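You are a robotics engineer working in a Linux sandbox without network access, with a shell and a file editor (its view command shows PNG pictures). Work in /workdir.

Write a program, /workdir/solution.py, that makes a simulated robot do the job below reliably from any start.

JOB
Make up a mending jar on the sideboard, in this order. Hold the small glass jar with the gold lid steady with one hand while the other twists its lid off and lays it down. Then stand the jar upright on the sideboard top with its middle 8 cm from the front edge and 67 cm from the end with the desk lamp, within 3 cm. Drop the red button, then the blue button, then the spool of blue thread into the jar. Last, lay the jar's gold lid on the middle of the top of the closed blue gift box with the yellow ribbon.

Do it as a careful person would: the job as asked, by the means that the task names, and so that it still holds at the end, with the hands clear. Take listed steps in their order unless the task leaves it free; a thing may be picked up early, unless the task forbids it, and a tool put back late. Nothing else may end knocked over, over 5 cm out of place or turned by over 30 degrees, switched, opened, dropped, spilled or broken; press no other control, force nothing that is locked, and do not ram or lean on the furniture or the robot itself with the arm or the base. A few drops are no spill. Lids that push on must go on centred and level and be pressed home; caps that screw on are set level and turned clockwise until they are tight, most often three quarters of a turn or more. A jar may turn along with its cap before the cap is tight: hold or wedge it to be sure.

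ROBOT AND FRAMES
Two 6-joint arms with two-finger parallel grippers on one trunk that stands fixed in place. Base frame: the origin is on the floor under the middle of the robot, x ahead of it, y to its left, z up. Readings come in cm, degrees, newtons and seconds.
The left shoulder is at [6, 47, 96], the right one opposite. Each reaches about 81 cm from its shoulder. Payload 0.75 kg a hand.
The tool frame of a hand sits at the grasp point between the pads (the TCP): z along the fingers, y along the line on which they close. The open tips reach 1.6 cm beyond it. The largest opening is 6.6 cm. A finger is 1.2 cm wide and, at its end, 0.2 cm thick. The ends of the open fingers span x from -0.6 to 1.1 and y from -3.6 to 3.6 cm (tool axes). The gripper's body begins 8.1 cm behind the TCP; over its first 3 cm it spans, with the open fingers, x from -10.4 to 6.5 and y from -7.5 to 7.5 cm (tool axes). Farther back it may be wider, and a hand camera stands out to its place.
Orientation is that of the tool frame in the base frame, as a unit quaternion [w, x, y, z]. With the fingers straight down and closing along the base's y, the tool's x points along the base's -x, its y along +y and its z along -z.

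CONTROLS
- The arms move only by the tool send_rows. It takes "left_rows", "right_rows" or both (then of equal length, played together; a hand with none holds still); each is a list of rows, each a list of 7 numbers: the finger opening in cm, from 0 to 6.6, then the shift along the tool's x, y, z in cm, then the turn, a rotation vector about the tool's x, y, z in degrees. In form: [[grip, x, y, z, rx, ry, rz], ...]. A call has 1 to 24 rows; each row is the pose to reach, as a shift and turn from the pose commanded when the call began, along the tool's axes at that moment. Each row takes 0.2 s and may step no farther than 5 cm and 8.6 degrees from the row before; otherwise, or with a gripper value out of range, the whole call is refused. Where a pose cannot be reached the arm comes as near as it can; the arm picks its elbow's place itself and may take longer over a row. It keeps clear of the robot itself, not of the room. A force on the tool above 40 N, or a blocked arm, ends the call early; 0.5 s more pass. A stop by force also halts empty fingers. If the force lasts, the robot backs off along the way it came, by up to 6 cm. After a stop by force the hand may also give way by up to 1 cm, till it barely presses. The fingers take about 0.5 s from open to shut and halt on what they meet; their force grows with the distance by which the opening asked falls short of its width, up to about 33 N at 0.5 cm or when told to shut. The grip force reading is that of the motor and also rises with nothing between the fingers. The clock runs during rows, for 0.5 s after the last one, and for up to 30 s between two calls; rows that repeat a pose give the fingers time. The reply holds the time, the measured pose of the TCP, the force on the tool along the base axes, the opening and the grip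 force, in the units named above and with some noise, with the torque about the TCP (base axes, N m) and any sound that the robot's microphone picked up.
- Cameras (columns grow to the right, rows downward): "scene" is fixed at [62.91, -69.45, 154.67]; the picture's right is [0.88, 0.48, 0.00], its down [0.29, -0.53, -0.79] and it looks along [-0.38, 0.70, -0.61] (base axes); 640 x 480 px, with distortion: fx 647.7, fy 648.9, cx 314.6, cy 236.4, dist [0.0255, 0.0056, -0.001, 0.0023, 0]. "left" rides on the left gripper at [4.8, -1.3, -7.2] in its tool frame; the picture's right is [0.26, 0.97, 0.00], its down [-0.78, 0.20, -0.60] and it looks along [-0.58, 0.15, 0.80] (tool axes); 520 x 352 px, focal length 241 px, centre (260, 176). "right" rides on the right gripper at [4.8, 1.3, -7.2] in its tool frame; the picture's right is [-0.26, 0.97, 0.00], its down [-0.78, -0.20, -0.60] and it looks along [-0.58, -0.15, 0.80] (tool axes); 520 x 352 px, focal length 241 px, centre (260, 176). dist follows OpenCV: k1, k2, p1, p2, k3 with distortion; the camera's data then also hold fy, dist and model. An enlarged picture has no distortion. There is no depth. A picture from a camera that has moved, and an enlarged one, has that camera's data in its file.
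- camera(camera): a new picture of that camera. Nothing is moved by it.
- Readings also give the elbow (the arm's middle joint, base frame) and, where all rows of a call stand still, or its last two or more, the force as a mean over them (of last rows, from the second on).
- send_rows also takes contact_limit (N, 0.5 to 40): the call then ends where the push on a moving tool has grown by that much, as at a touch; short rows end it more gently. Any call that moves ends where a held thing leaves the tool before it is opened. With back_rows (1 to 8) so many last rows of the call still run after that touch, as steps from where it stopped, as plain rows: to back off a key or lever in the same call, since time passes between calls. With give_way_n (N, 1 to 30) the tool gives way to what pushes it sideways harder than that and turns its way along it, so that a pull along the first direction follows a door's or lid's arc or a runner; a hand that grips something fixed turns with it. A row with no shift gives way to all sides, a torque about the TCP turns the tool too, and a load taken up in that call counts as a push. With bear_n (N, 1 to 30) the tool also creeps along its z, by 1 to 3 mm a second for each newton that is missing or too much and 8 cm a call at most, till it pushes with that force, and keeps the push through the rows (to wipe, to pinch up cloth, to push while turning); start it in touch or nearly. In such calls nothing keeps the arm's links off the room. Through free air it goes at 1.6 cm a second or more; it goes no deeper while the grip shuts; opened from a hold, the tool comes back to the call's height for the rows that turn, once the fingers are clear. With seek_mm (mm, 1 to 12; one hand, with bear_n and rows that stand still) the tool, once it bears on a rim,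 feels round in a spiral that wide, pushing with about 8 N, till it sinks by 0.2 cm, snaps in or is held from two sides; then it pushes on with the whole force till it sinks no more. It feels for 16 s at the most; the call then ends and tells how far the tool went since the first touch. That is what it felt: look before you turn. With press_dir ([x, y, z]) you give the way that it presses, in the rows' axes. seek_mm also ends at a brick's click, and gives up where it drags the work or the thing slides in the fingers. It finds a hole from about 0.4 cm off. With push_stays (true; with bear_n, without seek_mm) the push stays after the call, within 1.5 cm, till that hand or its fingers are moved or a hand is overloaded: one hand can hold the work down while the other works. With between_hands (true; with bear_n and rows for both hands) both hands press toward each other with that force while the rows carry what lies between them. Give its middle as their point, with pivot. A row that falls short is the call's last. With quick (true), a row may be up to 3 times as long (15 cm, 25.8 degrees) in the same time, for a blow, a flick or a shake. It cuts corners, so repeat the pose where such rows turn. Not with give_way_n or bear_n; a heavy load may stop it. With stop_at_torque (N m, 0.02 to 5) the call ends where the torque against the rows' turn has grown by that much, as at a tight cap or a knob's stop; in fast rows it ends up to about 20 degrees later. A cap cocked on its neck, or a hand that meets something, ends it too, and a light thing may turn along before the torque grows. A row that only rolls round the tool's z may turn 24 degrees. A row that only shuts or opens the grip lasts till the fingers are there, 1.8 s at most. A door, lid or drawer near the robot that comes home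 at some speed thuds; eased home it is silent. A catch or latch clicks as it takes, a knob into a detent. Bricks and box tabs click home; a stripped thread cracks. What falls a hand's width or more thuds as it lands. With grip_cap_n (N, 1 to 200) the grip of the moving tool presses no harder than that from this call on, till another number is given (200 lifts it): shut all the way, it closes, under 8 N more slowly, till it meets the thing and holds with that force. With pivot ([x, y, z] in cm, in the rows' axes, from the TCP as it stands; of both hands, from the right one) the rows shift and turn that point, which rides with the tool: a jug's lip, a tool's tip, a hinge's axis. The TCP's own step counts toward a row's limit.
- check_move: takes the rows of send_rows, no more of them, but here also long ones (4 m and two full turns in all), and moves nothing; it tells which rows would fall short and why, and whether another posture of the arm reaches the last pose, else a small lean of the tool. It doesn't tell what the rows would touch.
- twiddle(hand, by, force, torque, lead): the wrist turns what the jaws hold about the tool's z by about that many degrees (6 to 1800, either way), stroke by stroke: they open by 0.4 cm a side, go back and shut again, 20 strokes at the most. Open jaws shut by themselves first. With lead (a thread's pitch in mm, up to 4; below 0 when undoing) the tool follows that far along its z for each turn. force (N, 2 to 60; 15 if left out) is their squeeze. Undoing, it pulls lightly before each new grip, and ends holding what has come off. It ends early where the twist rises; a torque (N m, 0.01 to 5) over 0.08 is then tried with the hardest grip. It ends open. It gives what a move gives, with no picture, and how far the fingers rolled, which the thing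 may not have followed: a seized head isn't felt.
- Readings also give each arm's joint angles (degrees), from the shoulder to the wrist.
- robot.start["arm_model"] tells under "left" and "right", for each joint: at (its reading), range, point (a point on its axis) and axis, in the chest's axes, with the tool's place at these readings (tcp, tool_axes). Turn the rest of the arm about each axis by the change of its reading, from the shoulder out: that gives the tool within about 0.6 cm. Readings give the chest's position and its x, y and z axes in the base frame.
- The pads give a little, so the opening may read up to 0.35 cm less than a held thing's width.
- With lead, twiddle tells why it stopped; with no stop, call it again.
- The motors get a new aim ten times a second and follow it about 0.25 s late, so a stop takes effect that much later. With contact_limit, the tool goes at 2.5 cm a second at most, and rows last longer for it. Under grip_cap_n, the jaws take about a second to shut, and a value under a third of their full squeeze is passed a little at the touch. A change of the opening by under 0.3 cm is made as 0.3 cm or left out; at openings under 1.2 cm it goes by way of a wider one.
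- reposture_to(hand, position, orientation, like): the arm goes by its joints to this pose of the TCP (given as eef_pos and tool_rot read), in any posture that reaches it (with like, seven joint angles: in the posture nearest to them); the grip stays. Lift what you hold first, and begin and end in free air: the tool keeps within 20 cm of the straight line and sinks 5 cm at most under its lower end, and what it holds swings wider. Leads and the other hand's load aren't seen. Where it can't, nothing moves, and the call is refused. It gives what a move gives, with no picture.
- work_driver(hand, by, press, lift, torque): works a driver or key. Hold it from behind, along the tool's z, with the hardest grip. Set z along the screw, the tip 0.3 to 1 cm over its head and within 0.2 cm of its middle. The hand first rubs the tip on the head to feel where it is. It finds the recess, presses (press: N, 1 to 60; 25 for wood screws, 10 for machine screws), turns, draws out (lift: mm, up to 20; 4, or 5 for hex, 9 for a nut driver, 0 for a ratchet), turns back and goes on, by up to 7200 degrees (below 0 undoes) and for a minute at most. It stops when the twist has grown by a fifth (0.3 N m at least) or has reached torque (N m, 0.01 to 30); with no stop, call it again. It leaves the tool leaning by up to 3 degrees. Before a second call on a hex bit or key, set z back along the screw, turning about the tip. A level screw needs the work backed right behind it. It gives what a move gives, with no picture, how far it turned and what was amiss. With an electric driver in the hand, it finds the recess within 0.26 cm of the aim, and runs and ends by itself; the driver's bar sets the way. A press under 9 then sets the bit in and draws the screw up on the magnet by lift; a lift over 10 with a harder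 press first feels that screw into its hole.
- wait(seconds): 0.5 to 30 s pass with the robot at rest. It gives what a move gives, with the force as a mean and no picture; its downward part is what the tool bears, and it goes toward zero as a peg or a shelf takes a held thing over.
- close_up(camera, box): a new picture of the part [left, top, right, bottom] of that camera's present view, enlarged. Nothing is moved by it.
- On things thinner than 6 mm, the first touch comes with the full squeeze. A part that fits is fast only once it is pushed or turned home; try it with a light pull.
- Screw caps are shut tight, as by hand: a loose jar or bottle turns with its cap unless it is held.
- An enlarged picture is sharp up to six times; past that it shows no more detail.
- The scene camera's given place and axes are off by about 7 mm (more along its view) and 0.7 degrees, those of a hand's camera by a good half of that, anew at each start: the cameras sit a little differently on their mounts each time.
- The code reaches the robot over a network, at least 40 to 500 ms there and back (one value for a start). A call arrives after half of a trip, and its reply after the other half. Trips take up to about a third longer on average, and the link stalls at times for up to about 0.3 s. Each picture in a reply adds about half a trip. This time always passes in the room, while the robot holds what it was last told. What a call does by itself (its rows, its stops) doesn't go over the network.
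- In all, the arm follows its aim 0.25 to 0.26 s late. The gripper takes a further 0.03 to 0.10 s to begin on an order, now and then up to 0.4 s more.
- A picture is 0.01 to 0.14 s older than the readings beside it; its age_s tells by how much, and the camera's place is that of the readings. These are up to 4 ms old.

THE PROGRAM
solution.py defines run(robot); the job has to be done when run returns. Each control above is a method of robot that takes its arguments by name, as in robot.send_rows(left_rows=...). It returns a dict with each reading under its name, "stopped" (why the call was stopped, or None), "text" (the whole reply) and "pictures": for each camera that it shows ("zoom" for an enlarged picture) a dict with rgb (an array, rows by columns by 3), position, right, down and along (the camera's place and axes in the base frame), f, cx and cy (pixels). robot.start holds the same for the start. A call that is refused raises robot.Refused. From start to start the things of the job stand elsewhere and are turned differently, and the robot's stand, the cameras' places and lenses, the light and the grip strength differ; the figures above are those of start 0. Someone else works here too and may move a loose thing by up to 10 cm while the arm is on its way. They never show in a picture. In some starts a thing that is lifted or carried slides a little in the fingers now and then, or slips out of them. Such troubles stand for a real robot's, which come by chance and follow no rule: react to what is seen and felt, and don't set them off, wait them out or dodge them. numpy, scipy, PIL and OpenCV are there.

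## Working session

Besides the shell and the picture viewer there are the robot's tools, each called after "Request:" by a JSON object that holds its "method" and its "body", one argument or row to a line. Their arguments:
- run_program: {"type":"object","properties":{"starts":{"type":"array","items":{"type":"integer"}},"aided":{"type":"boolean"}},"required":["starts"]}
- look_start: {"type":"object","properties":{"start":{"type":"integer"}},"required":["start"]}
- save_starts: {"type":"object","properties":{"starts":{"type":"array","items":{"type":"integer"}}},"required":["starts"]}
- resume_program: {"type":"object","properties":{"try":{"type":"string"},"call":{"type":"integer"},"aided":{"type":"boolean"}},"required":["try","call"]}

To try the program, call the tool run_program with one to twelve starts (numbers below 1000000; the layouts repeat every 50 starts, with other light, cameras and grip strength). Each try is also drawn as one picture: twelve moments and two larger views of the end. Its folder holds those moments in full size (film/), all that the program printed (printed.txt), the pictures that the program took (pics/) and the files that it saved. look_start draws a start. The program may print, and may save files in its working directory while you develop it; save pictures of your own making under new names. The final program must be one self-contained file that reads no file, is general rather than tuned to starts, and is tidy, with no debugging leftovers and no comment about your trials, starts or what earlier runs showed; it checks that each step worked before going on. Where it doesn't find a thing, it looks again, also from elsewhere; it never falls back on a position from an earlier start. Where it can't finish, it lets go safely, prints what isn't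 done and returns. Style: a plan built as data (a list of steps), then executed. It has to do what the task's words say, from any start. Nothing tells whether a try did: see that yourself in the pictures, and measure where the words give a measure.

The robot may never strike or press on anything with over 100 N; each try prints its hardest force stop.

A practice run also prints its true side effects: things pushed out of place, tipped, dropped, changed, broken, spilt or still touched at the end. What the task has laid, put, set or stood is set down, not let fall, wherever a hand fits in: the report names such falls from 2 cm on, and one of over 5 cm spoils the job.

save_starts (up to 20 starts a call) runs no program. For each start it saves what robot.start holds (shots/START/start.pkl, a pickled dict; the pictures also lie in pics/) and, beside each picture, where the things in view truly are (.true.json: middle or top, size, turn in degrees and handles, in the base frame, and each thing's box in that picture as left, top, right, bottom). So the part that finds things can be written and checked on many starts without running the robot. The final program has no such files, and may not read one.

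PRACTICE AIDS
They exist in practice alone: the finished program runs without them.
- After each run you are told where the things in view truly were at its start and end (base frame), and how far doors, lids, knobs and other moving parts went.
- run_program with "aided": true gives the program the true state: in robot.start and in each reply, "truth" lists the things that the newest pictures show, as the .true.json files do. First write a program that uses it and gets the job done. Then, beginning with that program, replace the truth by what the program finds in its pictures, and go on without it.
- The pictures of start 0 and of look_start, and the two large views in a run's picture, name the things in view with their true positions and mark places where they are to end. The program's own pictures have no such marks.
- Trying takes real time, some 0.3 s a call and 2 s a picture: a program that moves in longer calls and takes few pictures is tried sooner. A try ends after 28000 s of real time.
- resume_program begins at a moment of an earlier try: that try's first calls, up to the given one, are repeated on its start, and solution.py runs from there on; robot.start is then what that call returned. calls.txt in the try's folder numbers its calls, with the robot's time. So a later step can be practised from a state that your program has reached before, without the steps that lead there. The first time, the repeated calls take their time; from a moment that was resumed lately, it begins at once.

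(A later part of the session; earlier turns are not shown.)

```bash
cd /workdir && cat src/p7_hands.py
```

```text
# ---------------------------------------------------------------- keeping track of things

BUTTONS = ("red button", "blue button")
SMALL_THINGS = (*BUTTONS, "spool")
SURE, UNSURE = 0.5, 0.25  # shares of an outline that have to be found


def upright(pose):
    return pose[2, 2] > 0.95


def rests(name):
    """The poses in which a thing can come to rest, each with the height of what it rests on."""
    radius, height = CYLINDERS.get(name, (np.inf, 0))
    poses = [(np.eye(4), TOP_Z + level) for level in (0, CASH_H, GIFT_H, BOW_H)]
    if height > radius:
        lying = pose_of((-SHAPES[name].middle[2], 0, radius), about_y(90))
        poses += [(pose_of(axes=about_z(yaw)) @ lying, level)
                  for yaw in range(0, 360, 15) for level in (TOP_Z, TOP_Z + GIFT_H)]
    return poses


def right_way_round(views, jar):
    """The pose of a lying closed jar, end for end if the dark gap under its lid is on the other side."""
    band = np.concatenate([ring(LID_R, COLLAR_Z + rise) for rise in (0.3, 0.45)])

    def light(pose):
        total = 0.0
        for view in views:
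            camera = carry(inverse(pose), view.pose[:3, 3])
            facing = band[band[:, :2] @ camera[:2] > 0.6 * LID_R * norm(camera[:2])]
            total += sample(view.smooth[..., 0], view.project(carry(pose, facing))).mean()
        D('   light', round(total, 2))
        return total

    return min(jar, jar @ pose_of(2 * SHAPES["closed jar"].middle, about_y(180)), key=light)


class Watch(Workplace):
    """Knowing where things are, and finding them again."""

    def holder(self, name):
        return next((arm for arm in self.arms if arm.holds == name), None)

    @property
    def free_arms(self):
        return [arm for arm in self.arms if not arm.holds]

    def where(self, name):
        """The pose of a thing, held or not; one that got lost is looked for first."""
        arm = self.holder(name)
        if arm:
            return arm.pose @ arm.held_at
        if name in self.astray:
            self.hunt(name)
        return self.things[name]

    def refit(self, views, name, pose):
        """A thing's pose fitted to its outline from a pose close by, and how well it fits."""
        rise = 0.4 if self.holder(name) else 0.2 * (pose[2, 3] > TOP_Z + BOW_H - 1)
        swing = 10 * (name == "gift box" or not upright(pose))
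        return fit(views, SHAPES[name], pose, (0.6, 0.6, rise, 0, 0, swing), 0.7, self.hiders(name))

    def spot(self, view, name):
        """A thing's pose in a picture, at its known place or wherever it has been moved nearby."""
        known = self.where(name)
        pose, support = self.refit([view], name, known)
        if support < SURE and not self.holder(name):
            place, score = search([view], SHAPES[name], known[:3, 3], 13, self.hiders(name), known[:3, :3])
            if score > 0.55:
                found = self.refit([view], name, pose_of(place, known[:3, :3]))
                pose, support = found if found[1] > max(support, UNSURE) + 0.1 else (pose, support)
        return pose, support

    def observe(self, view, name):
        """The pose of a thing that has to show in this picture."""
        holder, (pose, support) = self.holder(name), self.spot(view, name)
        D('spot', name, pose[:3, 3], pose[:3, 3] - self.where(name)[:3, 3], round(support, 2), TRUTH(name))
        in_sight = sample(view.clear(), silhouette(view, SHAPES[name].parts, pose)[1]).mean()
        if support < UNSURE * np.clip(1.4 * in_sight, 0.5, 1):
            if not holder:
                self.lose(name, pose[:3, 3])
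            raise Trouble(f"the {name} is not where it was")
        if not holder:
            self.things[name] = pose
        elif gap(pose, self.where(name))[0] > 1.2:
            holder.held_at = inverse(holder.pose) @ pose
        return pose

    def notice_moves(self, *views):
        """Take in which things these pictures, or the scene camera, show at new places; returns them."""
        views, moves = (*views, self.look(self.scene)), []
        for name in [name for name in self.things if name in SHAPES and name != "cash box"]:
            pose, support = max((self.spot(view, name) for view in views), key=lambda each: each[1])
            if support > SURE and gap(pose, self.things[name])[0] > 1.3:
                D('MOVED', name, pose[:3, 3], self.things[name][:3, 3], TRUTH(name))
                self.things[name] = pose
                moves.append(name)
        return moves

    def check_grasp(self, view):
        """See how the held thing sits in the fingers; it may have slid or tipped."""
        arm, shape = view.owner, SHAPES[view.owner.holds]
        leeway = (0.5, 0.1, 0.4, 2, 8, 2) if shape.height > 1 else (0.5, 0.1, 0.4, 0, 0, 0)
        sinking = np.arange(0.7, 0.55 * shape.height, 0.7)[:, None] * view.tool[2, :3] * [-1, 0, -1]
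        slides = [(0, 0, 0), (0.6, 0, 0), (-0.6, 0, 0), (0, 0, -0.5), *sinking]
        pose, support = fit([view], shape, view.tool @ arm.held_at, leeway, 0.2, frame=view.tool)
        for slid in slides:
            found = fit([view], shape, view.tool @ shifted(arm.held_at, slid), leeway, 0.7, frame=view.tool)
            pose, support = found if found[1] > support + 0.08 else (pose, support)
            if support > SURE:
                break
        D('grasp', arm.holds, (inverse(view.tool) @ pose)[:3, 3] - arm.held_at[:3, 3], gap(pose, view.tool @ arm.held_at)[1].round(1), round(support, 2), pose[:3, 3], TRUTH(arm.holds))
        if support > UNSURE:
            arm.held_at = inverse(view.tool) @ pose

    def clings(self, view, name):
        """Whether a thing that was just let go shows at the fingers rather than where it was put."""
        shape, put, held = SHAPES[name], self.things[name], view.tool @ view.owner.held_at
        stayed, came = (fit([view], shape, guess, (0.6, 0.6, 0.4, 0, 0, 0), 0.8) for guess in (put, held))
        pose, support = came if came[1] > stayed[1] + 0.1 else stayed
        D('clings', name, round(stayed[1], 2), round(came[1], 2), gap(pose, put)[0].round(2), gap(pose, held)[0].round(2))
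        return support > SURE and gap(pose, held)[0] < gap(pose, put)[0]

    def glances(self, place):
        """Pictures of a place from one side after another, by the free hands."""
        for arm in sorted(self.free_arms, key=lambda arm: norm(place - arm.shoulder)):
            arm.grip = OPEN
            if not arm.other.holds:
                self.park(arm.other)
            for swing, lean, roll in ((0, 0, 0), (35, 20, 0), (-40, 10, 60)):
                with suppress(Trouble):
                    yield self.view_of(arm, place, arm.sign * swing, lean, arm.sign * roll, TOP_Z + 26)

    def hunt(self, name):
        """Find a thing that has fallen or been moved, whichever way up it is."""
        last = np.r_[self.astray[name][:2], TOP_Z]
        for arm in self.free_arms:
            self.park(arm)
        overview = self.look(self.scene)
        for aside in (0, -22, 22):
            place, views = last + (0, aside, 0), [overview]
            glances = self.glances(place)
            while more := list(islice(glances, 3)):
                views += more
                pose = self.recognise(views, name, place)
                if pose is not None:
                    self.things[name] = pose
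                    del self.astray[name]
                    self.notice_moves(*views[1:])
                    box, support = self.refit(views, "gift box", self.things["gift box"])
                    if support > SURE:  # a fall may have jolted it
                        self.things["gift box"] = box
                    return
        raise Trouble(f"the {name} is nowhere to be seen")

    def recognise(self, views, name, middle):
        """The pose of a thing at rest near a place, on the top or on another thing; None if none shows."""
        shape, hiders, solids = SHAPES[name], self.hiders(name), self.standing()
        if shape.colour == "goldish" and "gift box" in self.things:
            hiders.append(carry(self.things["gift box"], block(*BOW)))
        guesses = []
        for rest, level in rests(name):
            axes, foot = rest[:3, :3], rest[:3, 3]
            place, score = search(views, shape, np.r_[middle[:2], level] + foot, 24, hiders, axes)
            under = np.r_[(place + axes[:, 2] * shape.height / 2)[:2], level]
            if level == TOP_Z or abs(min(solid.distance(under) for solid in solids)) < 1:
                guesses.append((score, pose_of(place, axes)))

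        def rated(pose):
            return [trace(view, shape, pose, 0.1, hiders).support(pose) for view in views], pose

        likely = sorted(guesses, key=lambda each: -each[0])[:6]
        supports, pose = max((rated(self.refit(views, name, guess)[0]) for _, guess in likely),
                             key=lambda each: sum(each[0]))
        D('  level', name, pose[:3, 3], pose[:3, 2], np.array(supports))
        centre = pose_of(carry(pose, shape.middle))
        leaning = rated(fit(views, shape, pose, (1, 1, 1, 25, 25, 25), 1.0, hiders, centre)[0])
        D('  leaning', name, leaning[1][:3, 3], leaning[1][:3, 2], np.array(leaning[0]))
        if sum(leaning[0]) > sum(supports) + 0.3:
            supports, pose = leaning
        if name == "closed jar" and not upright(pose):
            pose = right_way_round(views, pose)
        D('recognise', name, pose[:3, 3], pose[:3, 2], np.array(supports), TRUTH(name))
        expected = upright(pose) and norm(pose[:3, 3] - self.astray[name]) < 1.5
        return pose if max(supports) > SURE and (expected or sum(supports) > 0.9) else None


# ---------------------------------------------------------------- handling things

@dataclass
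class Grip:
    """How a thing is taken: between which heights over its foot, and how the hand may stand."""
    low: float
    high: float
    width: float
    openings: tuple
    leans: tuple = tuple(range(-56, 57, 4))

    def poses(self, thing, lean, step):
        """Tool poses all round a thing, `step` degrees apart, with the pads' middle on its axis."""
        axes = pointing(0, lean)
        pad = PAD @ axes.T
        lowest = pad[:, 2].min()
        x, y, _ = pad[pad[:, 2] < lowest + self.high - self.low].mean(0)
        tool = pose_of((-x, -y, self.low - lowest), axes)
        return [spun(thing, heading) @ tool for heading in range(0, 360, step)]


PAD = np.array([(TIP_X + side * (TIP_HALF + 0.28 * depth), 0, TIP_Z - depth)
                for depth in np.linspace(0, 2.2, 23) for side in np.linspace(-1, 1, 9)])
BUTTON_GRIP = Grip(0.0, BUTTON_H, 2 * BUTTON_R, (4.4, 3.6))
GRIPS = {"red button": BUTTON_GRIP, "blue button": BUTTON_GRIP,
         "spool": Grip(2.9, SPOOL_H, 2 * SPOOL_R, (4.4, 3.6)),
         "lid": Grip(0.3, LID_H, 2 * LID_R, (OPEN, 6.0)),
         "jar": Grip(2.8, 4.2, 2 * JAR_R, (OPEN,)),
         "closed jar": Grip(2.8, 4.2, 2 * JAR_R, (OPEN,))}
STEADYING_GRIP = Grip(1.6, 4.2, 2 * JAR_R, (OPEN,), leans=(-85,))
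ENOUGH_ROOM, TIGHT, LEAST_ROOM = 1.6, 0.4, 0.1
AWKWARD = 1.4  # a cost above which an easier way is looked for
FAR_LOOK, NEAR_LOOK = 7.0, 2.5
MOST_SLACK = 0.5
PUSH_OPENING, RUN_UP = 4.0, 1.5  # of the fingers at a push, and how far off they begin


@dataclass
class Stance:
    """A pose of a hand at a thing, and the direction in which the hand comes and goes."""
    arm: Arm
    pose: np.ndarray
    openings: tuple  # of the fingers, open and on the thing
    room: float = 0.0
    cost: float = 0.0
    way_out: np.ndarray = None

    @property
    def merit(self):
        return min(self.room, ENOUGH_ROOM) - 2 * max(TIGHT - self.room, 0) - self.cost

    def out(self, distance):
        return shifted(self.pose, distance * self.way_out)


def room_of(stance):
    return stance.room if stance else -np.inf


def stances_at(arm, options, openings, solids, near=None, least_room=LEAST_ROOM):
    """Those of the (pose, cost) options that the hand reaches and has room at."""
    tips = finger_slices(openings[0])[:, 0].reshape(-1, 3)
    options = [(pose, cost + arm.strain(pose, near)) for pose, cost in options]
    options = [(pose, cost) for pose, cost in options
               if cost < np.inf and carry(pose, tips)[:, 2].min() > TOP_Z - 0.3]
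    rooms = clearance([pose for pose, _ in options], hand_points(arm, *openings), solids) if options else []
    return [Stance(arm, pose, openings, room, cost)
            for (pose, cost), room in zip(options, rooms) if room > least_room]


def best_stance(stances, solids):
    """The best of these stances, given its best way out; None if none has a free one."""
    best = None
    for stance in sorted(stances, key=lambda each: -each.merit)[:150]:
        if best and best.merit >= stance.merit:
            break
        points, back = hand_points(stance.arm, stance.openings[0]), -stance.pose[:3, 2]
        ways = [(0, back), (0.05, UP), (0.02, back + UP), (0.15, back * [2.5, 2.5, 1])]
        sideways = back[2] < 0.3  # such a hand has another one over it when it lets go
        for cost, way in ways[:1] if sideways and stance.arm.holds else ways:
            option = replace(stance, way_out=way / norm(way), cost=stance.cost + cost)
            poses = [option.out(distance) for distance in (0.7, 1.5, 2.5, 4, 5.5, FAR_LOOK)]
            option.room = min(stance.room, clearance(poses, points, solids).min())
            if (option.room > LEAST_ROOM and (best is None or option.merit > best.merit)
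                    and stance.arm.strain(poses[-1]) < np.inf):
                best = option
    return best


def levelled(arm, goal):
    """The tool pose that has the held thing upright at a goal, turned as it is now."""
    axes = (arm.pose @ arm.held_at)[:3, :3]
    return pose_of(goal[:3, 3], turn(np.degrees(np.cross(axes[:, 2], UP))) @ axes) @ inverse(arm.held_at)


class Hands(Watch):
    """Picking things up and putting them down. Goals are (pose of the thing, cost) pairs."""

    slack = 0.0  # how closely a hand may brush past things where nothing else gets at one

    def obstacles(self, name):
        """What a hand at a thing has to keep clear of; idle hands are got out of the way."""
        solids = [replace(solid, low=np.add(solid.low, self.slack), high=np.add(solid.high, -self.slack))
                  for solid in self.standing(but=name)]
        for arm in self.arms:
            if arm.holds not in (None, name):
                solids += hand_solids(arm) + load_solids(arm, arm.pose)
        return solids

    def plan_grasp(self, name, goals, arms, start=None, grip=None, foreseen=()):
        """The best stance from which to take a thing and bring it to one of the goals, or None."""
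        start, grip = self.where(name) if start is None else start, grip or GRIPS[name]
        there, giver = [*self.obstacles(name), *foreseen], self.holder(name)
        here = there + (hand_solids(giver) if giver else [])
        stances = []
        for arm, lean in product(arms, grip.leans):
            options = [(pose, cost) for goal, cost in goals for pose in grip.poses(goal, lean, 20)]
            ends = stances_at(arm, options, grip.openings[-1:], there)
            if ends:
                end = max(ends, key=lambda each: each.merit)
                onward = ENOUGH_ROOM - end.merit + 0.004 * abs(lean)
                for narrower, opening in enumerate(grip.openings):
                    options = [(pose, onward + 0.2 * narrower) for pose in grip.poses(start, lean, 5)]
                    stances += stances_at(arm, options, (opening, grip.width), here, arm.posture(end.pose))
        return best_stance(stances, here)

    def plan_release(self, arm, goals, opening):
        """The best stance that has the held thing at one of the goals, or None."""
        solids, tool = self.obstacles(arm.holds), inverse(arm.held_at)
        options = [(spun(goal, yaw) @ tool, cost) for goal, cost in goals for yaw in range(0, 360, 10)]
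        return best_stance(stances_at(arm, options, (opening,), solids, arm.true_joints), solids)

    def free_spots(self, name, keep_off, spacing=1.0):
        """Goals on the bare top with room for a thing, away from a point, the best first."""
        places = self.places[::4, ::4].reshape(-1, 3)
        room = cv2.distanceTransform((self.bare > 0.5).astype(np.uint8), cv2.DIST_L2, 5) * MAP_STEP
        room = np.minimum(room[::4, ::4].ravel(), np.minimum(places[:, 0], TOP_DEPTH - places[:, 0]) - 1.5)
        places = carry(self.things["corner"], places)
        for solid in self.standing(but=name):
            room = np.minimum(room, solid.distance(places + 0.2 * UP))
        room = np.minimum(room, norm((places - keep_off)[:, :2]) - JAR_R - 2) - CYLINDERS[name][0]
        costs = 0.3 * np.maximum(3 - room, 0) + 0.02 * norm(places - self.where(name)[:3, 3])
        free, spots = room > 0.8, []
        for k in np.argsort(costs):
            if free[k]:
                spots.append((pose_of(places[k]), costs[k]))
                free &= norm(places - places[k]) > spacing
        return spots

    def plan_touch(self, name, shift=0 * UP):
        """The best stance with the shut fingertips on a button that they are to shift, or None."""
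        behind = -0.4 * shift / max(norm(shift), 1)  # the tips may slip
        solids, top = self.obstacles(name), self.where(name)[:3, 3] + BUTTON_H * UP + behind
        tips, chance = finger_slices(0)[:, 0].reshape(-1, 3), np.random.default_rng(0)

        def onto_button(pose):
            corners = carry(pose, tips)
            lowest = corners[corners[:, 2] < corners[:, 2].min() + 0.1]
            return shifted(pose, top - lowest.mean(0))

        poses = [pose_of(top, pointing(*posture))
                 for posture in product(range(0, 360, 12), range(5, 60, 10), range(0, 360, 20))]
        for spread in (1, 0.6, 0.3, 0.3, 0):
            poses, stances = [onto_button(pose) for pose in poses], []
            for arm in self.free_arms:
                options = [(pose, 0.3 * arm.strain(shifted(pose, shift))) for pose in poses]
                stances += stances_at(arm, options, (0,), solids, least_room=-3)
            poses = [moved(stance.pose, spread * change * np.array([0.4, 0.4, 0, 7, 7, 7]))
                     for stance in sorted(stances, key=lambda each: -each.merit)[:20]
                     for change in [0, *chance.normal(size=(24, 6))]]
        return best_stance(stances, solids)

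    def can_slide(self, name, shift):
        """Whether a button has room all along a shift."""
        way = self.where(name)[:3, 3] + np.linspace(0.2, 1, 9)[:, None] * shift + BUTTON_H * UP
        return all(solid.distance(way).min() > BUTTON_R + 0.2 for solid in self.obstacles(name))

    def share_dragged(self, stance, name, shift):
        """For how much of a shift the hand on a button has room, and a way off at the end."""
        points, solids = hand_points(stance.arm, 0), self.obstacles(name)
        for share in (1, 0.7, 0.45, 0.25):
            poses = [shifted(stance.pose, part * share * shift) for part in np.linspace(0.2, 1, 9)]
            if (clearance(poses, points, solids).min() > min(stance.room, 1) - 0.2
                    and self.way_off(stance.arm, poses[-1], name) is not None):
                return share
        return 0

    def way_off(self, arm, pose, name):
        """The direction in which the shut fingers can leave a button from a pose, or None."""
        solids = self.obstacles(name)
        stance = best_stance(stances_at(arm, [(pose, 0)], (0,), solids), solids)
        return stance and stance.way_out

    def drag(self, name, stance, shift):
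        """Slide a button over the top under the shut fingertips."""
        arm, seen = stance.arm, self.close_in(stance, name)
        arm.touch_down(stance.pose)
        arm.wipe(shift)
        self.things[name] = shifted(seen, (arm.pose - stance.pose)[:3, 3] * [1, 1, 0])
        way_out = self.way_off(arm, arm.pose, name)
        arm.holds, arm.held_at = name, inverse(arm.pose) @ self.things[name]  # it may cling to the tips
        self.let_go(arm, 0, stance.way_out if way_out is None else way_out)
        self.observe(self.look(arm), name)

    def plan_push(self, length):
        """The best stance from which both fingertips push the gift box that far along its y, or None."""
        box, others = self.where("gift box"), self.obstacles("gift box")
        way, own = np.sign(length) * box[:3, 1], solids_of("gift box", box)
        shifts = np.linspace(0, RUN_UP + abs(length), 8)[:, None] * way
        swept = np.concatenate([solid.skin(1.0) + shift for solid in own for shift in shifts])
        if min(solid.distance(swept).min() for solid in others) < LEAST_ROOM:
            return None
        heading, start = np.degrees(np.arctan2(way[1], way[0])), box[:3, 3] - (GIFT_BODY + RUN_UP) * way
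        tips, stances = finger_slices(PUSH_OPENING)[:, 0].reshape(-1, 3), []
        for swing, lean, side, height in product(range(-50, 51, 10), range(30, 66, 5), (-1, 1), (3.5, 5)):
            along = pointing(heading + swing, lean)[:, 2]
            across = side * np.cross(along, way) / norm(np.cross(along, way))
            axes = np.column_stack([np.cross(across, along), across, along])
            ends = tips @ axes.T
            pose = pose_of(start + (height - ends[:, 2].mean()) * UP - np.max(ends @ way) * way, axes)
            pose = shifted(pose, -(ends.mean(0) @ box[:3, 0]) * box[:3, 0])
            poses = [shifted(pose, shift) for shift in shifts]
            for arm in self.free_arms:
                cost = arm.strain(poses[-1]) + 0.004 * abs(swing)
                for stance in stances_at(arm, [(pose, cost)], (PUSH_OPENING,), own):
                    room = clearance(poses, hand_points(arm, PUSH_OPENING), others).min()
                    stances.append(replace(stance, room=min(stance.room, room)))
        return best_stance(stances, own + others)

    def push_box(self, stance, length):
        """Slide the gift box over the top before the fingertips, and see where it has got to."""
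        arm, box = stance.arm, self.where("gift box")
        way = np.sign(length) * box[:3, 1]
        if not arm.other.holds:
            self.park(arm.other)
        arm.grip = PUSH_OPENING
        self.travel(arm, stance.out(FAR_LOOK))
        arm.settle(stance.pose, within=0.3)
        with suppress(Trouble):
            arm.move(shifted(stance.pose, (RUN_UP + abs(length)) * way), 0.4)
        box = shifted(box, max((arm.pose - stance.pose)[:3, 3] @ way - RUN_UP, 0) * way)
        self.things["gift box"] = box
        arm.move(stance.pose)
        arm.move(stance.out(FAR_LOOK))
        views = [*islice(self.glances(box[:3, 3]), 2), self.look(self.scene)]
        seen, _ = max((self.spot(view, "gift box") for view in views), key=lambda each: each[1])
        self.things["gift box"], support = self.refit(views, "gift box", seen)
        D('pushed', length, box[:3, 3], self.things["gift box"][:3, 3], turn_of(self.things["gift box"]), support, TRUTH('gift box'))
        if support < UNSURE:
            raise Trouble("the gift box does not show where it was pushed")

    def close_in(self, stance, name):
        """Bring the hand close to a thing, moving the stance to where its camera sees the thing."""
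        arm, planned = stance.arm, self.where(name)
        if not arm.other.holds:
            self.park(arm.other)
        arm.grip = stance.openings[0]
        self.travel(arm, stance.out(FAR_LOOK))
        seen = planned
        for distance in (FAR_LOOK, NEAR_LOOK):
            arm.settle(stance.out(distance), within=0.12 * distance)
            view = self.look(arm)
            try:
                before, seen = seen, self.observe(view, name)
                if gap(seen, planned)[0] > 1.5:
                    raise Trouble(f"the {name} has been moved")
                if distance == FAR_LOOK and (moves := self.notice_moves(view)):
                    raise Trouble(f"the {moves[0]} has been moved")
            except Trouble:
                arm.move(stance.out(FAR_LOOK))
                raise
            stance.pose = seen @ inverse(before) @ stance.pose
        return seen

    def pick(self, stance, name):
        """Take a thing from where it stands, or from the other hand; returns the hand that has it."""
        if stance is None:
            self.slack = min(self.slack + 0.25, MOST_SLACK)
            raise Trouble(f"no hand can get at the {name}")
        D('pick', name, stance and (stance.arm.side, stance.pose[:3, 3], np.degrees(np.arccos(-stance.pose[2, 2])).round(), stance.openings[0], round(stance.room, 1), round(stance.cost, 2), stance.way_out))
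        arm, giver, seen = stance.arm, self.holder(name), self.close_in(stance, name)
        if name in BUTTONS:
            arm.touch_down(stance.pose)
        else:
            arm.settle(stance.pose, 0.7)
        held_at = inverse(arm.pose) @ seen
        held_at[1, 3] = 0
        width = arm.set_grip(0)
        D('width', width, arm.pose[:3, 3] - stance.pose[:3, 3])
        if not -0.6 < width - stance.openings[-1] < 0.3:
            self.let_go(arm, stance.openings[0], stance.way_out)
            raise Trouble(f"the fingers have missed the {name}")
        self.things.pop(name, None)
        arm.holds, arm.held_at, arm.held_width, self.slack = name, held_at, width, 0.0
        if giver:
            self.let_go(giver, OPEN, -giver.pose[:3, 2])
            self.park(giver)
        else:
            self.lift(arm, stance.pose)
        self.check_grasp(self.look(arm))
        return arm

    def let_go(self, arm, opening, way_out):
        """Open the fingers and draw the hand away, twisting it free of a thing that clings."""
        name, arm.holds = arm.holds, None
        arm.set_grip(opening)
        start = arm.pose
        for twist in (12, 24, 24, 24):
            arm.move(shifted(start, 2 * way_out), 0.7)
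            if name not in self.things or not self.clings(self.look(arm), name):
                break
            for angle in (0, twist, -twist, 0):
                arm.move(moved(start, (0, 0, 0, 0, 0, angle), self.things[name]), 0.7)
        arm.move(arm.drawn_in(shifted(start, FAR_LOOK * way_out), 58))

    def hover(self, arm, goals, opening, height):
        """Bring the held thing over the best of the goals; returns the stance and that goal's pose."""
        stance = self.plan_release(arm, goals, opening)
        D('release', arm.holds, stance and (stance.pose[:3, 3], round(stance.room, 1), round(stance.cost, 2), stance.way_out))
        if stance is None:
            raise Trouble(f"the {arm.side} hand cannot bring the {arm.holds} where it has to go")
        if not arm.other.holds:
            self.park(arm.other)
        self.travel(arm, shifted(stance.pose, height * UP))
        arm.settle(shifted(stance.pose, height * UP), within=0.4)
        return stance, stance.pose @ arm.held_at

    def set_down(self, arm, goals):
        """Set the held thing down at the best of the goals."""
        name = arm.holds
        opening = min(GRIPS[name].width + 1.2, OPEN)
        stance, goal = self.hover(arm, goals, opening, 2.0)
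        view = self.look(arm)
        self.check_grasp(view)
        if moves := self.notice_moves(view):
            raise Trouble(f"the {moves[0]} has been moved")
        arm.touch_down(levelled(arm, goal))
        self.things[name] = pose_of(np.r_[self.where(name)[:2, 3], goal[2, 3]])
        self.let_go(arm, opening, stance.way_out)
        self.observe(self.look(arm), name)
```

```bash
cd /workdir && cat src/p8_plan.py
```

```text
# ---------------------------------------------------------------- the job

JAR_FROM_FRONT, JAR_FROM_END, JAR_TOLERANCE = 8.0, 67.0, 3.0
STROKE, THREAD_RISE = 290, 0.5  # one twist of the wrist, and how far the lid rises in it


class Job(Hands):
    """The steps of the job. Each may be begun again after a trouble."""

    lid_is_loose = False
    box_home = None  # where the gift box stood before it had to make way

    @property
    def jar_spot(self):
        return carry(self.things["corner"], (JAR_FROM_FRONT, -JAR_FROM_END, 0))

    @property
    def bow(self):
        return shifted(self.where("gift box"), BOW_H * UP)

    def twisting_pose(self, jar):
        """The right hand's pose on the lid of a closed jar, at the start of a stroke."""
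        tilt = turn(np.degrees(np.cross(UP, jar[:3, 2])))
        axes = tilt @ pointing(self.right.heading_to(jar[:3, 3]), 0, STROKE / 2)
        return pose_of(carry(jar, UP * (CLOSED_JAR_H - LID_H + 0.25 + TIP_Z)), axes)

    def stations(self):
        """Places low over the top at which the right hand can twist the lid, with their costs."""
        corner, options = self.things["corner"], []
        for depth in (6, 9, 12):
            for height in (11, 13, 15):
                for along in np.arange(0, 40, 2.0):
                    jar = corner @ pose_of((depth, -JAR_FROM_END - along, height))
                    if self.right.stretch(backed(self.twisting_pose(jar), 5)) < 56.5:
                        options.append((jar, 0.03 * along + 0.05 * height - 0.06 * depth))
                        break
        return options

    def survey(self):
        """Calibrate both arms and find the sideboard's corner and all that stands on the top."""
        views, middle = self.look_round()
        self.find_things(views, middle)
        self.map_top(views)
        for name in list(self.astray):
            self.hunt(name)

    def stands_at(self, name, place, tolerance):
        """Whether a thing stands upright on its own at a place."""
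        pose = self.where(name)
        return not self.holder(name) and upright(pose) and norm(pose[:3, 3] - place) < tolerance

    def over_jar(self, name, jar):
        """The goal from which a thing is let into a jar."""
        return [(shifted(jar, UP * (JAR_H + 1.6 - GRIPS[name].low)), 0)]

    def plan_ahead(self, name, goals, arms, start=None):
        """The best stance from which to take a thing while the jar stands on its spot, or None."""
        jar = [] if "jar" in name else solids_of("jar", pose_of(self.jar_spot))
        return self.plan_grasp(name, goals, arms, start, foreseen=jar)

    def free_small_things(self):
        """Move those of the small things that the jar would shut in once it stands on its spot."""
        for arm in self.arms:
            if arm.holds:
                self.put_aside(arm.holds)
        for name in SMALL_THINGS:
            goals = self.over_jar(name, pose_of(self.jar_spot))
            later = room_of(self.plan_ahead(name, goals, self.arms))
            D('ahead', name, round(later, 2))
            if later < 1.5 * TIGHT and room_of(self.plan_grasp(name, goals, self.arms)) > later + TIGHT:
                self.relay(name, goals, self.arms, np.inf)

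    def fetch(self, name, goals, arms=None):
        """Get a thing into a hand that can take it to a goal, by way of a handier spot if need be."""
        holder = self.holder(name)
        if holder in (arms or self.arms):
            if self.plan_release(holder, goals, GRIPS[name].openings[-1]):
                return holder
            self.put_aside(name)
        arms = arms or self.free_arms
        for moves_left in range(6, -1, -1):
            stance = self.plan_grasp(name, goals, arms)
            if not (moves_left and self.make_handier(name, goals, arms, stance)):
                break
        return self.pick(stance, name)

    def make_handier(self, name, goals, arms, stance):
        """Move a thing, or what is in its way, if this stance at it is a poor one; tells whether it did."""
        if slide := self.plan_slide(name, goals, room_of(stance)):
            self.drag(name, *slide)
            return True
        cost = stance.cost if stance else np.inf
        if name in self.things and cost > AWKWARD and self.relay(name, goals, arms, cost):
            return True
        return not stance and name in SMALL_THINGS and self.slack == MOST_SLACK and self.make_way(name, goals)

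    def handy_spots(self, name, goals, arms, spots):
        """Those of the spots from which one of these hands easily takes a thing to a goal."""
        for spot in spots:
            onward = self.plan_ahead(name, goals, arms, spot)
            if room_of(onward) > 2 * TIGHT and onward.cost < AWKWARD:
                yield spot

    def plan_slide(self, name, goals, room):
        """A stance and a shift that drag a button out of a place with so little room, or None."""
        if name not in BUTTONS or room >= TIGHT:
            return None
        stance, start = self.plan_touch(name), self.where(name)[:3, 3]
        D('touch plan', stance and (stance.arm.side, stance.pose[:3, 2], stance.room, stance.cost), room)
        if room_of(stance) <= room + TIGHT:
            return None
        spots = [spot for spot, _ in self.free_spots(name, self.jar_spot, 2)]
        shifts = sorted((spot[:3, 3] - start for spot in spots), key=norm)[:60]
        shifts = sorted((shift for shift in shifts if self.can_slide(name, shift)),
                        key=lambda shift: -self.share_dragged(stance, name, shift))[:35]
        spots = self.handy_spots(name, goals, self.free_arms, (pose_of(start + shift) for shift in shifts))
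        for spot in islice(spots, 8):
            shift = spot[:3, 3] - start
            touches = filter(None, (self.plan_touch(name, shift), stance))
            share, touch = max(((self.share_dragged(touch, name, shift), touch) for touch in touches),
                               key=lambda each: each[0])
            if share:
                D('drag', share, shift)
                return touch, share * shift
        return None

    def make_way(self, name, goals):
        """Push the gift box aside, if that lets a hand get at a small thing and it can be pushed back."""
        box, ahead, options = self.where("gift box"), copy(self), []
        ahead.slack = 0.0
        for length in (-4, 4, 6, 8, 10, 12):
            ahead.things = {**self.things, "gift box": box @ pose_of((0, length, 0))}
            if (push := self.plan_push(length)) and (back := ahead.plan_push(-length)):
                grasp = ahead.plan_grasp(name, goals, self.free_arms)
                stance, _ = ahead.plan_slide(name, goals, room_of(grasp)) or (grasp, None)
                D('push plan', length, push.room, back.room, room_of(grasp), room_of(stance))
                if stance:
                    options.append((push.merit + back.merit + stance.merit, push, length))
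        if options:
            _, push, length = max(options, key=lambda option: option[0])
            self.slack, self.box_home = 0.0, box if self.box_home is None else self.box_home
            self.push_box(push, length)
        return bool(options)

    def relay(self, name, goals, arms, direct_cost):
        """Move a thing to a spot from which one of these hands can take it to a goal."""
        start = self.where(name)[:3, 3]
        spots = [spot for spot, _ in self.free_spots(name, self.jar_spot, 3)
                 if any(arm.covers(spot[:3, 3]) for arm in arms)
                 and any(arm.covers(spot[:3, 3]) and arm.covers(start) for arm in self.free_arms)]
        spots.sort(key=lambda spot: max(norm(spot[:3, 3] - arm.shoulder) for arm in self.arms))
        for spot in self.handy_spots(name, goals, arms, spots[:15]):
            stance = self.plan_grasp(name, [(spot, 0)], self.free_arms)
            if stance and stance.cost < direct_cost - 0.3:
                self.set_down(self.pick(stance, name), [(spot, 0)])
                return True
        return False

    def jar_sits_well(self):
        """Whether the left hand has the closed jar by its body, squarely and clear of the lid."""
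        hand = inverse(self.left.held_at)
        return self.left.holds == "closed jar" and hand[2, 3] < 3.5 and abs(hand[2, 2] + 0.1) < 0.22

    def hold_jar(self):
        """Take the closed jar from the side and hold it where the other hand gets at its lid."""
        name, stations, left = "closed jar", self.stations(), self.left

        def steadying():
            return None if left.holds else self.plan_grasp(name, stations, [left], grip=STEADYING_GRIP)

        if not self.jar_sits_well():
            if self.right.holds:
                self.put_aside(name)
            if not (steadying() or self.stands_at(name, self.bow[:3, 3], 2.5)):
                self.set_down(self.fetch(name, [(self.bow, 0)], [left]), [(self.bow, 0)])
            if not steadying():
                self.hover(self.fetch(name, stations, [self.right]), stations, OPEN, 0)
            self.pick(steadying(), name)
        if self.jar_sits_well():
            self.hover(left, stations, OPEN, 0)
            self.check_grasp(self.look(left))
        if not self.jar_sits_well():
            raise Trouble("the jar has slid in the fingers")

    def twist_lid_off(self):
        left, right = self.left, self.right
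        if self.holder("jar") or "jar" in self.things or "jar" in self.astray:
            return
        if not self.jar_sits_well():
            self.hold_jar()
        jar = self.where("closed jar")
        stance = Stance(right, self.twisting_pose(jar), (OPEN,), way_out=jar[:3, 2])
        jar = self.close_in(stance, "closed jar")
        try:
            right.settle(stance.pose, 0.7)
            lid_at = inverse(right.pose) @ jar @ pose_of(UP * (CLOSED_JAR_H - LID_H))
            width = right.set_grip(0)
            if abs(width - 2 * LID_R) > 0.4:
                raise Trouble("the fingers have missed the lid")
            if not self.lid_is_loose:
                right.roll(-STROKE, THREAD_RISE)
            self.try_lid()
        except Trouble:
            self.let_go(right, OPEN, stance.way_out)
            raise
        left.holds = "jar"
        right.holds, right.held_at, right.held_width = "lid", lid_at, width
        right.settle(backed(right.pose, 2), within=0.5)
        self.check_grasp(self.look(right))

    def try_lid(self):
        """Pull lightly at the lid and feel whether the jar stays behind."""
        start, jar = self.right.pose, self.left.pose
        self.right.move(backed(start, 1.8), 0.3)
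        D('apart', (self.right.pose - start)[2, 3], (self.left.pose - jar)[2, 3])
        self.lid_is_loose = (self.right.pose - start)[2, 3] - (self.left.pose - jar)[2, 3] > 0.8
        if not self.lid_is_loose:
            self.right.move(start, 0.5)
            raise Trouble("the lid is still on")

    def spare_spots(self, name, arms):
        """Goals on the top within reach of one of these hands, clear of where the jar is to stand."""
        return [(spot, cost) for spot, cost in self.free_spots(name, self.jar_spot, 1.5)
                if any(arm.covers(spot[:3, 3]) for arm in arms)][:60]

    def put_aside(self, name):
        arm = self.holder(name) or self.fetch(name, self.spare_spots(name, self.free_arms)[:6])
        self.set_down(arm, self.spare_spots(name, [arm]))

    def lay_lid_down(self):
        left, right = self.left, self.right
        self.twist_lid_off()
        if right.holds:
            stance = self.plan_release(right, self.spare_spots("lid", [right]), OPEN)
            if left.holds and (stance is None or stance.room < 2 * TIGHT):
                right.move(right.drawn_in(shifted(right.pose, 3 * UP), 57.5))
                asides = [(pose_of(self.jar_spot + (0, 2, z)), 0.05 * z) for z in range(11, 24, 2)]
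                self.hover(left, asides, OPEN, 0)
            self.put_aside("lid")
        self.where("lid")

    def stand_jar(self):
        spot = self.jar_spot
        if self.stands_at("jar", spot, JAR_TOLERANCE - 0.8):
            return
        loose = [name for name in (*SMALL_THINGS, "lid") if name in self.things]
        for name in loose:
            if norm((self.things[name][:3, 3] - spot)[:2]) < JAR_R + CYLINDERS[name][0] + 0.3:
                self.put_aside(name)
        others = [solid for name in loose for solid in solids_of(name, self.things[name])]
        places = [spot, *(spot + ring(1.0, 0, 6))]
        rooms = [min([3.0] + [solid.distance(place) - JAR_R for solid in others]) for place in places]
        goals = [(pose_of(place), 0.4 * norm(place - spot) - 0.5 * room)
                 for place, room in zip(places, rooms) if room > 0.2]
        self.set_down(self.fetch("jar", goals, [self.right] if self.left.holds else None), goals)
        if not self.stands_at("jar", spot, JAR_TOLERANCE - 0.8):
            raise Trouble("the jar is not on its spot")

    def shows_in_jar(self, view, name):
        """Whether a picture shows a thing's colour where it would lie in the jar."""
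        heights, least = ((3.5, 5.0), 0.06) if name == "spool" else ((0.7, 1.5), 0.015)  # it may be on edge
        points = np.concatenate([ring(radius, z) for radius in np.arange(0.3, 2.2, 0.3) for z in heights])
        pixels = view.project(carry(self.observe(view, "jar"), points))
        share = sample(view.colours[SHAPES[name].marks[0][0]], pixels).mean()
        D('in jar', name, round(share, 3))
        return share > least

    def lies_in_jar(self, name, *views):
        """Whether a thing shows in the jar, in these pictures or in others taken from above."""
        views = chain(views, islice(self.glances(self.where("jar")[:3, 3]), 3))
        return any(self.shows_in_jar(view, name) for view in views)

    def drop_in_jar(self, name):
        if name not in self.astray or not self.lies_in_jar(name):
            arm = self.release_over_jar(name)
            if not self.lies_in_jar(name, self.look(arm)):
                raise Trouble(f"the {name} does not show in the jar")
        self.stand_jar()
        del self.astray[name]

    def release_over_jar(self, name):
        """Hold a thing in the jar's mouth, as low as the fingers go, and let it go."""
        grip, before = GRIPS[name], self.where("jar")
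        goals = self.over_jar(name, before)
        arm = self.fetch(name, goals)
        stance, _ = self.hover(arm, goals, grip.openings[-1], grip.low)
        view = self.look(arm)
        self.check_grasp(view)
        jar = self.observe(view, "jar")
        if gap(jar, before)[0] > 1.5:
            raise Trouble("the jar has been moved")
        target = levelled(arm, shifted(jar, UP * JAR_H))
        tips = carry(target, finger_slices(arm.width)[:, 0])[..., 2].min()
        arm.settle(shifted(target, 0.8 * UP), 0.7)
        arm.settle(shifted(target, UP * (jar[2, 3] + JAR_H + 0.4 - tips)), 0.7)
        self.lose(name, jar[:3, 3])
        self.let_go(arm, grip.openings[-1] + 0.4, stance.way_out)
        return arm

    def push_box_back(self):
        if self.box_home is None:
            return
        length = carry(inverse(self.where("gift box")), self.box_home[:3, 3])[1]
        if abs(length) > 1 and (stance := self.plan_push(length)):
            self.push_box(stance, length)
        distance, angle = gap(self.where("gift box"), self.box_home)
        if distance > 4.6 or angle > 25:
            raise Trouble("the gift box is out of its place")

    def lay_lid_on_box(self):
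        goal = self.bow
        if not self.stands_at("lid", goal[:3, 3], 1.2):
            self.set_down(self.fetch("lid", [(goal, 0)]), [(goal, 0)])
        if not self.stands_at("lid", goal[:3, 3], 1.2):
            raise Trouble("the lid is not on the middle of the box")

    def withdraw(self):
        """Draw the hands clear; what has been moved from its place meanwhile is put back."""
        self.stand_jar()
        self.lay_lid_on_box()
        for arm in self.arms:
            self.park(arm)
        if moves := self.notice_moves():
            raise Trouble(f"the {moves[0]} has been moved")

    def take_stock(self):
        """After a trouble, see what the hands hold and how; a lid may have fallen back onto its jar."""
        for arm in self.arms:
            if arm.holds:
                view = self.look(arm)
                if arm.holds == "jar" and "lid" in self.astray:
                    top = carry(self.where("jar"), ring(1.5, CLOSED_JAR_H))
                    if sample(view.colours["gold or glare"], view.project(top)).mean() > 0.7:
                        arm.holds = "closed jar"
                        del self.astray["lid"]
                self.check_grasp(view)

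    def give_up(self):
        """Set down what the hands still hold and draw them clear."""
        for arm in (self.right, self.left) * 2:
            with suppress(Trouble, self.robot.Refused):
                if arm.holds:
                    box = self.where("gift box")
                    beside_bow = [(box @ pose_of((x, y, GIFT_H)), 3) for x, y in product((-4, 4), repeat=2)]
                    self.set_down(arm, self.spare_spots(arm.holds, [arm]) + beside_bow)
            with suppress(Trouble, self.robot.Refused):
                if not arm.holds:
                    self.park(arm)


PLAN = [
    ("survey the sideboard", Job.survey, ()),
    ("see that the small things can be got at", Job.free_small_things, ()),
    ("hold the jar steady", Job.hold_jar, ()),
    ("twist its lid off", Job.twist_lid_off, ()),
    ("lay the lid down", Job.lay_lid_down, ()),
    ("stand the jar on its spot", Job.stand_jar, ()),
    ("drop the red button into the jar", Job.drop_in_jar, ("red button",)),
    ("drop the blue button into the jar", Job.drop_in_jar, ("blue button",)),
    ("drop the spool into the jar", Job.drop_in_jar, ("spool",)),
    ("push the gift box back, if it had to make way", Job.push_box_back, ()),
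    ("lay the lid on the gift box", Job.lay_lid_on_box, ()),
    ("draw the hands clear", Job.withdraw, ()),
]
ATTEMPTS = 7


def execute(job, plan):
    for done, (what, step, arguments) in enumerate(plan):
        for attempt in range(ATTEMPTS):
            try:
                D('==', what, SNAP(job, what))
                if attempt:
                    job.take_stock()
                step(job, *arguments)
                break
            except (Trouble, job.robot.Refused) as trouble:
                print(f"{what}: {trouble}")
                D('TROUBLE', trouble, len(job.robot.log))
        else:
            job.give_up()
            print("Not done:", "; ".join(what for what, _, _ in plan[done:]))
            return


def run(robot):
    execute(Job(robot), PLAN)
```

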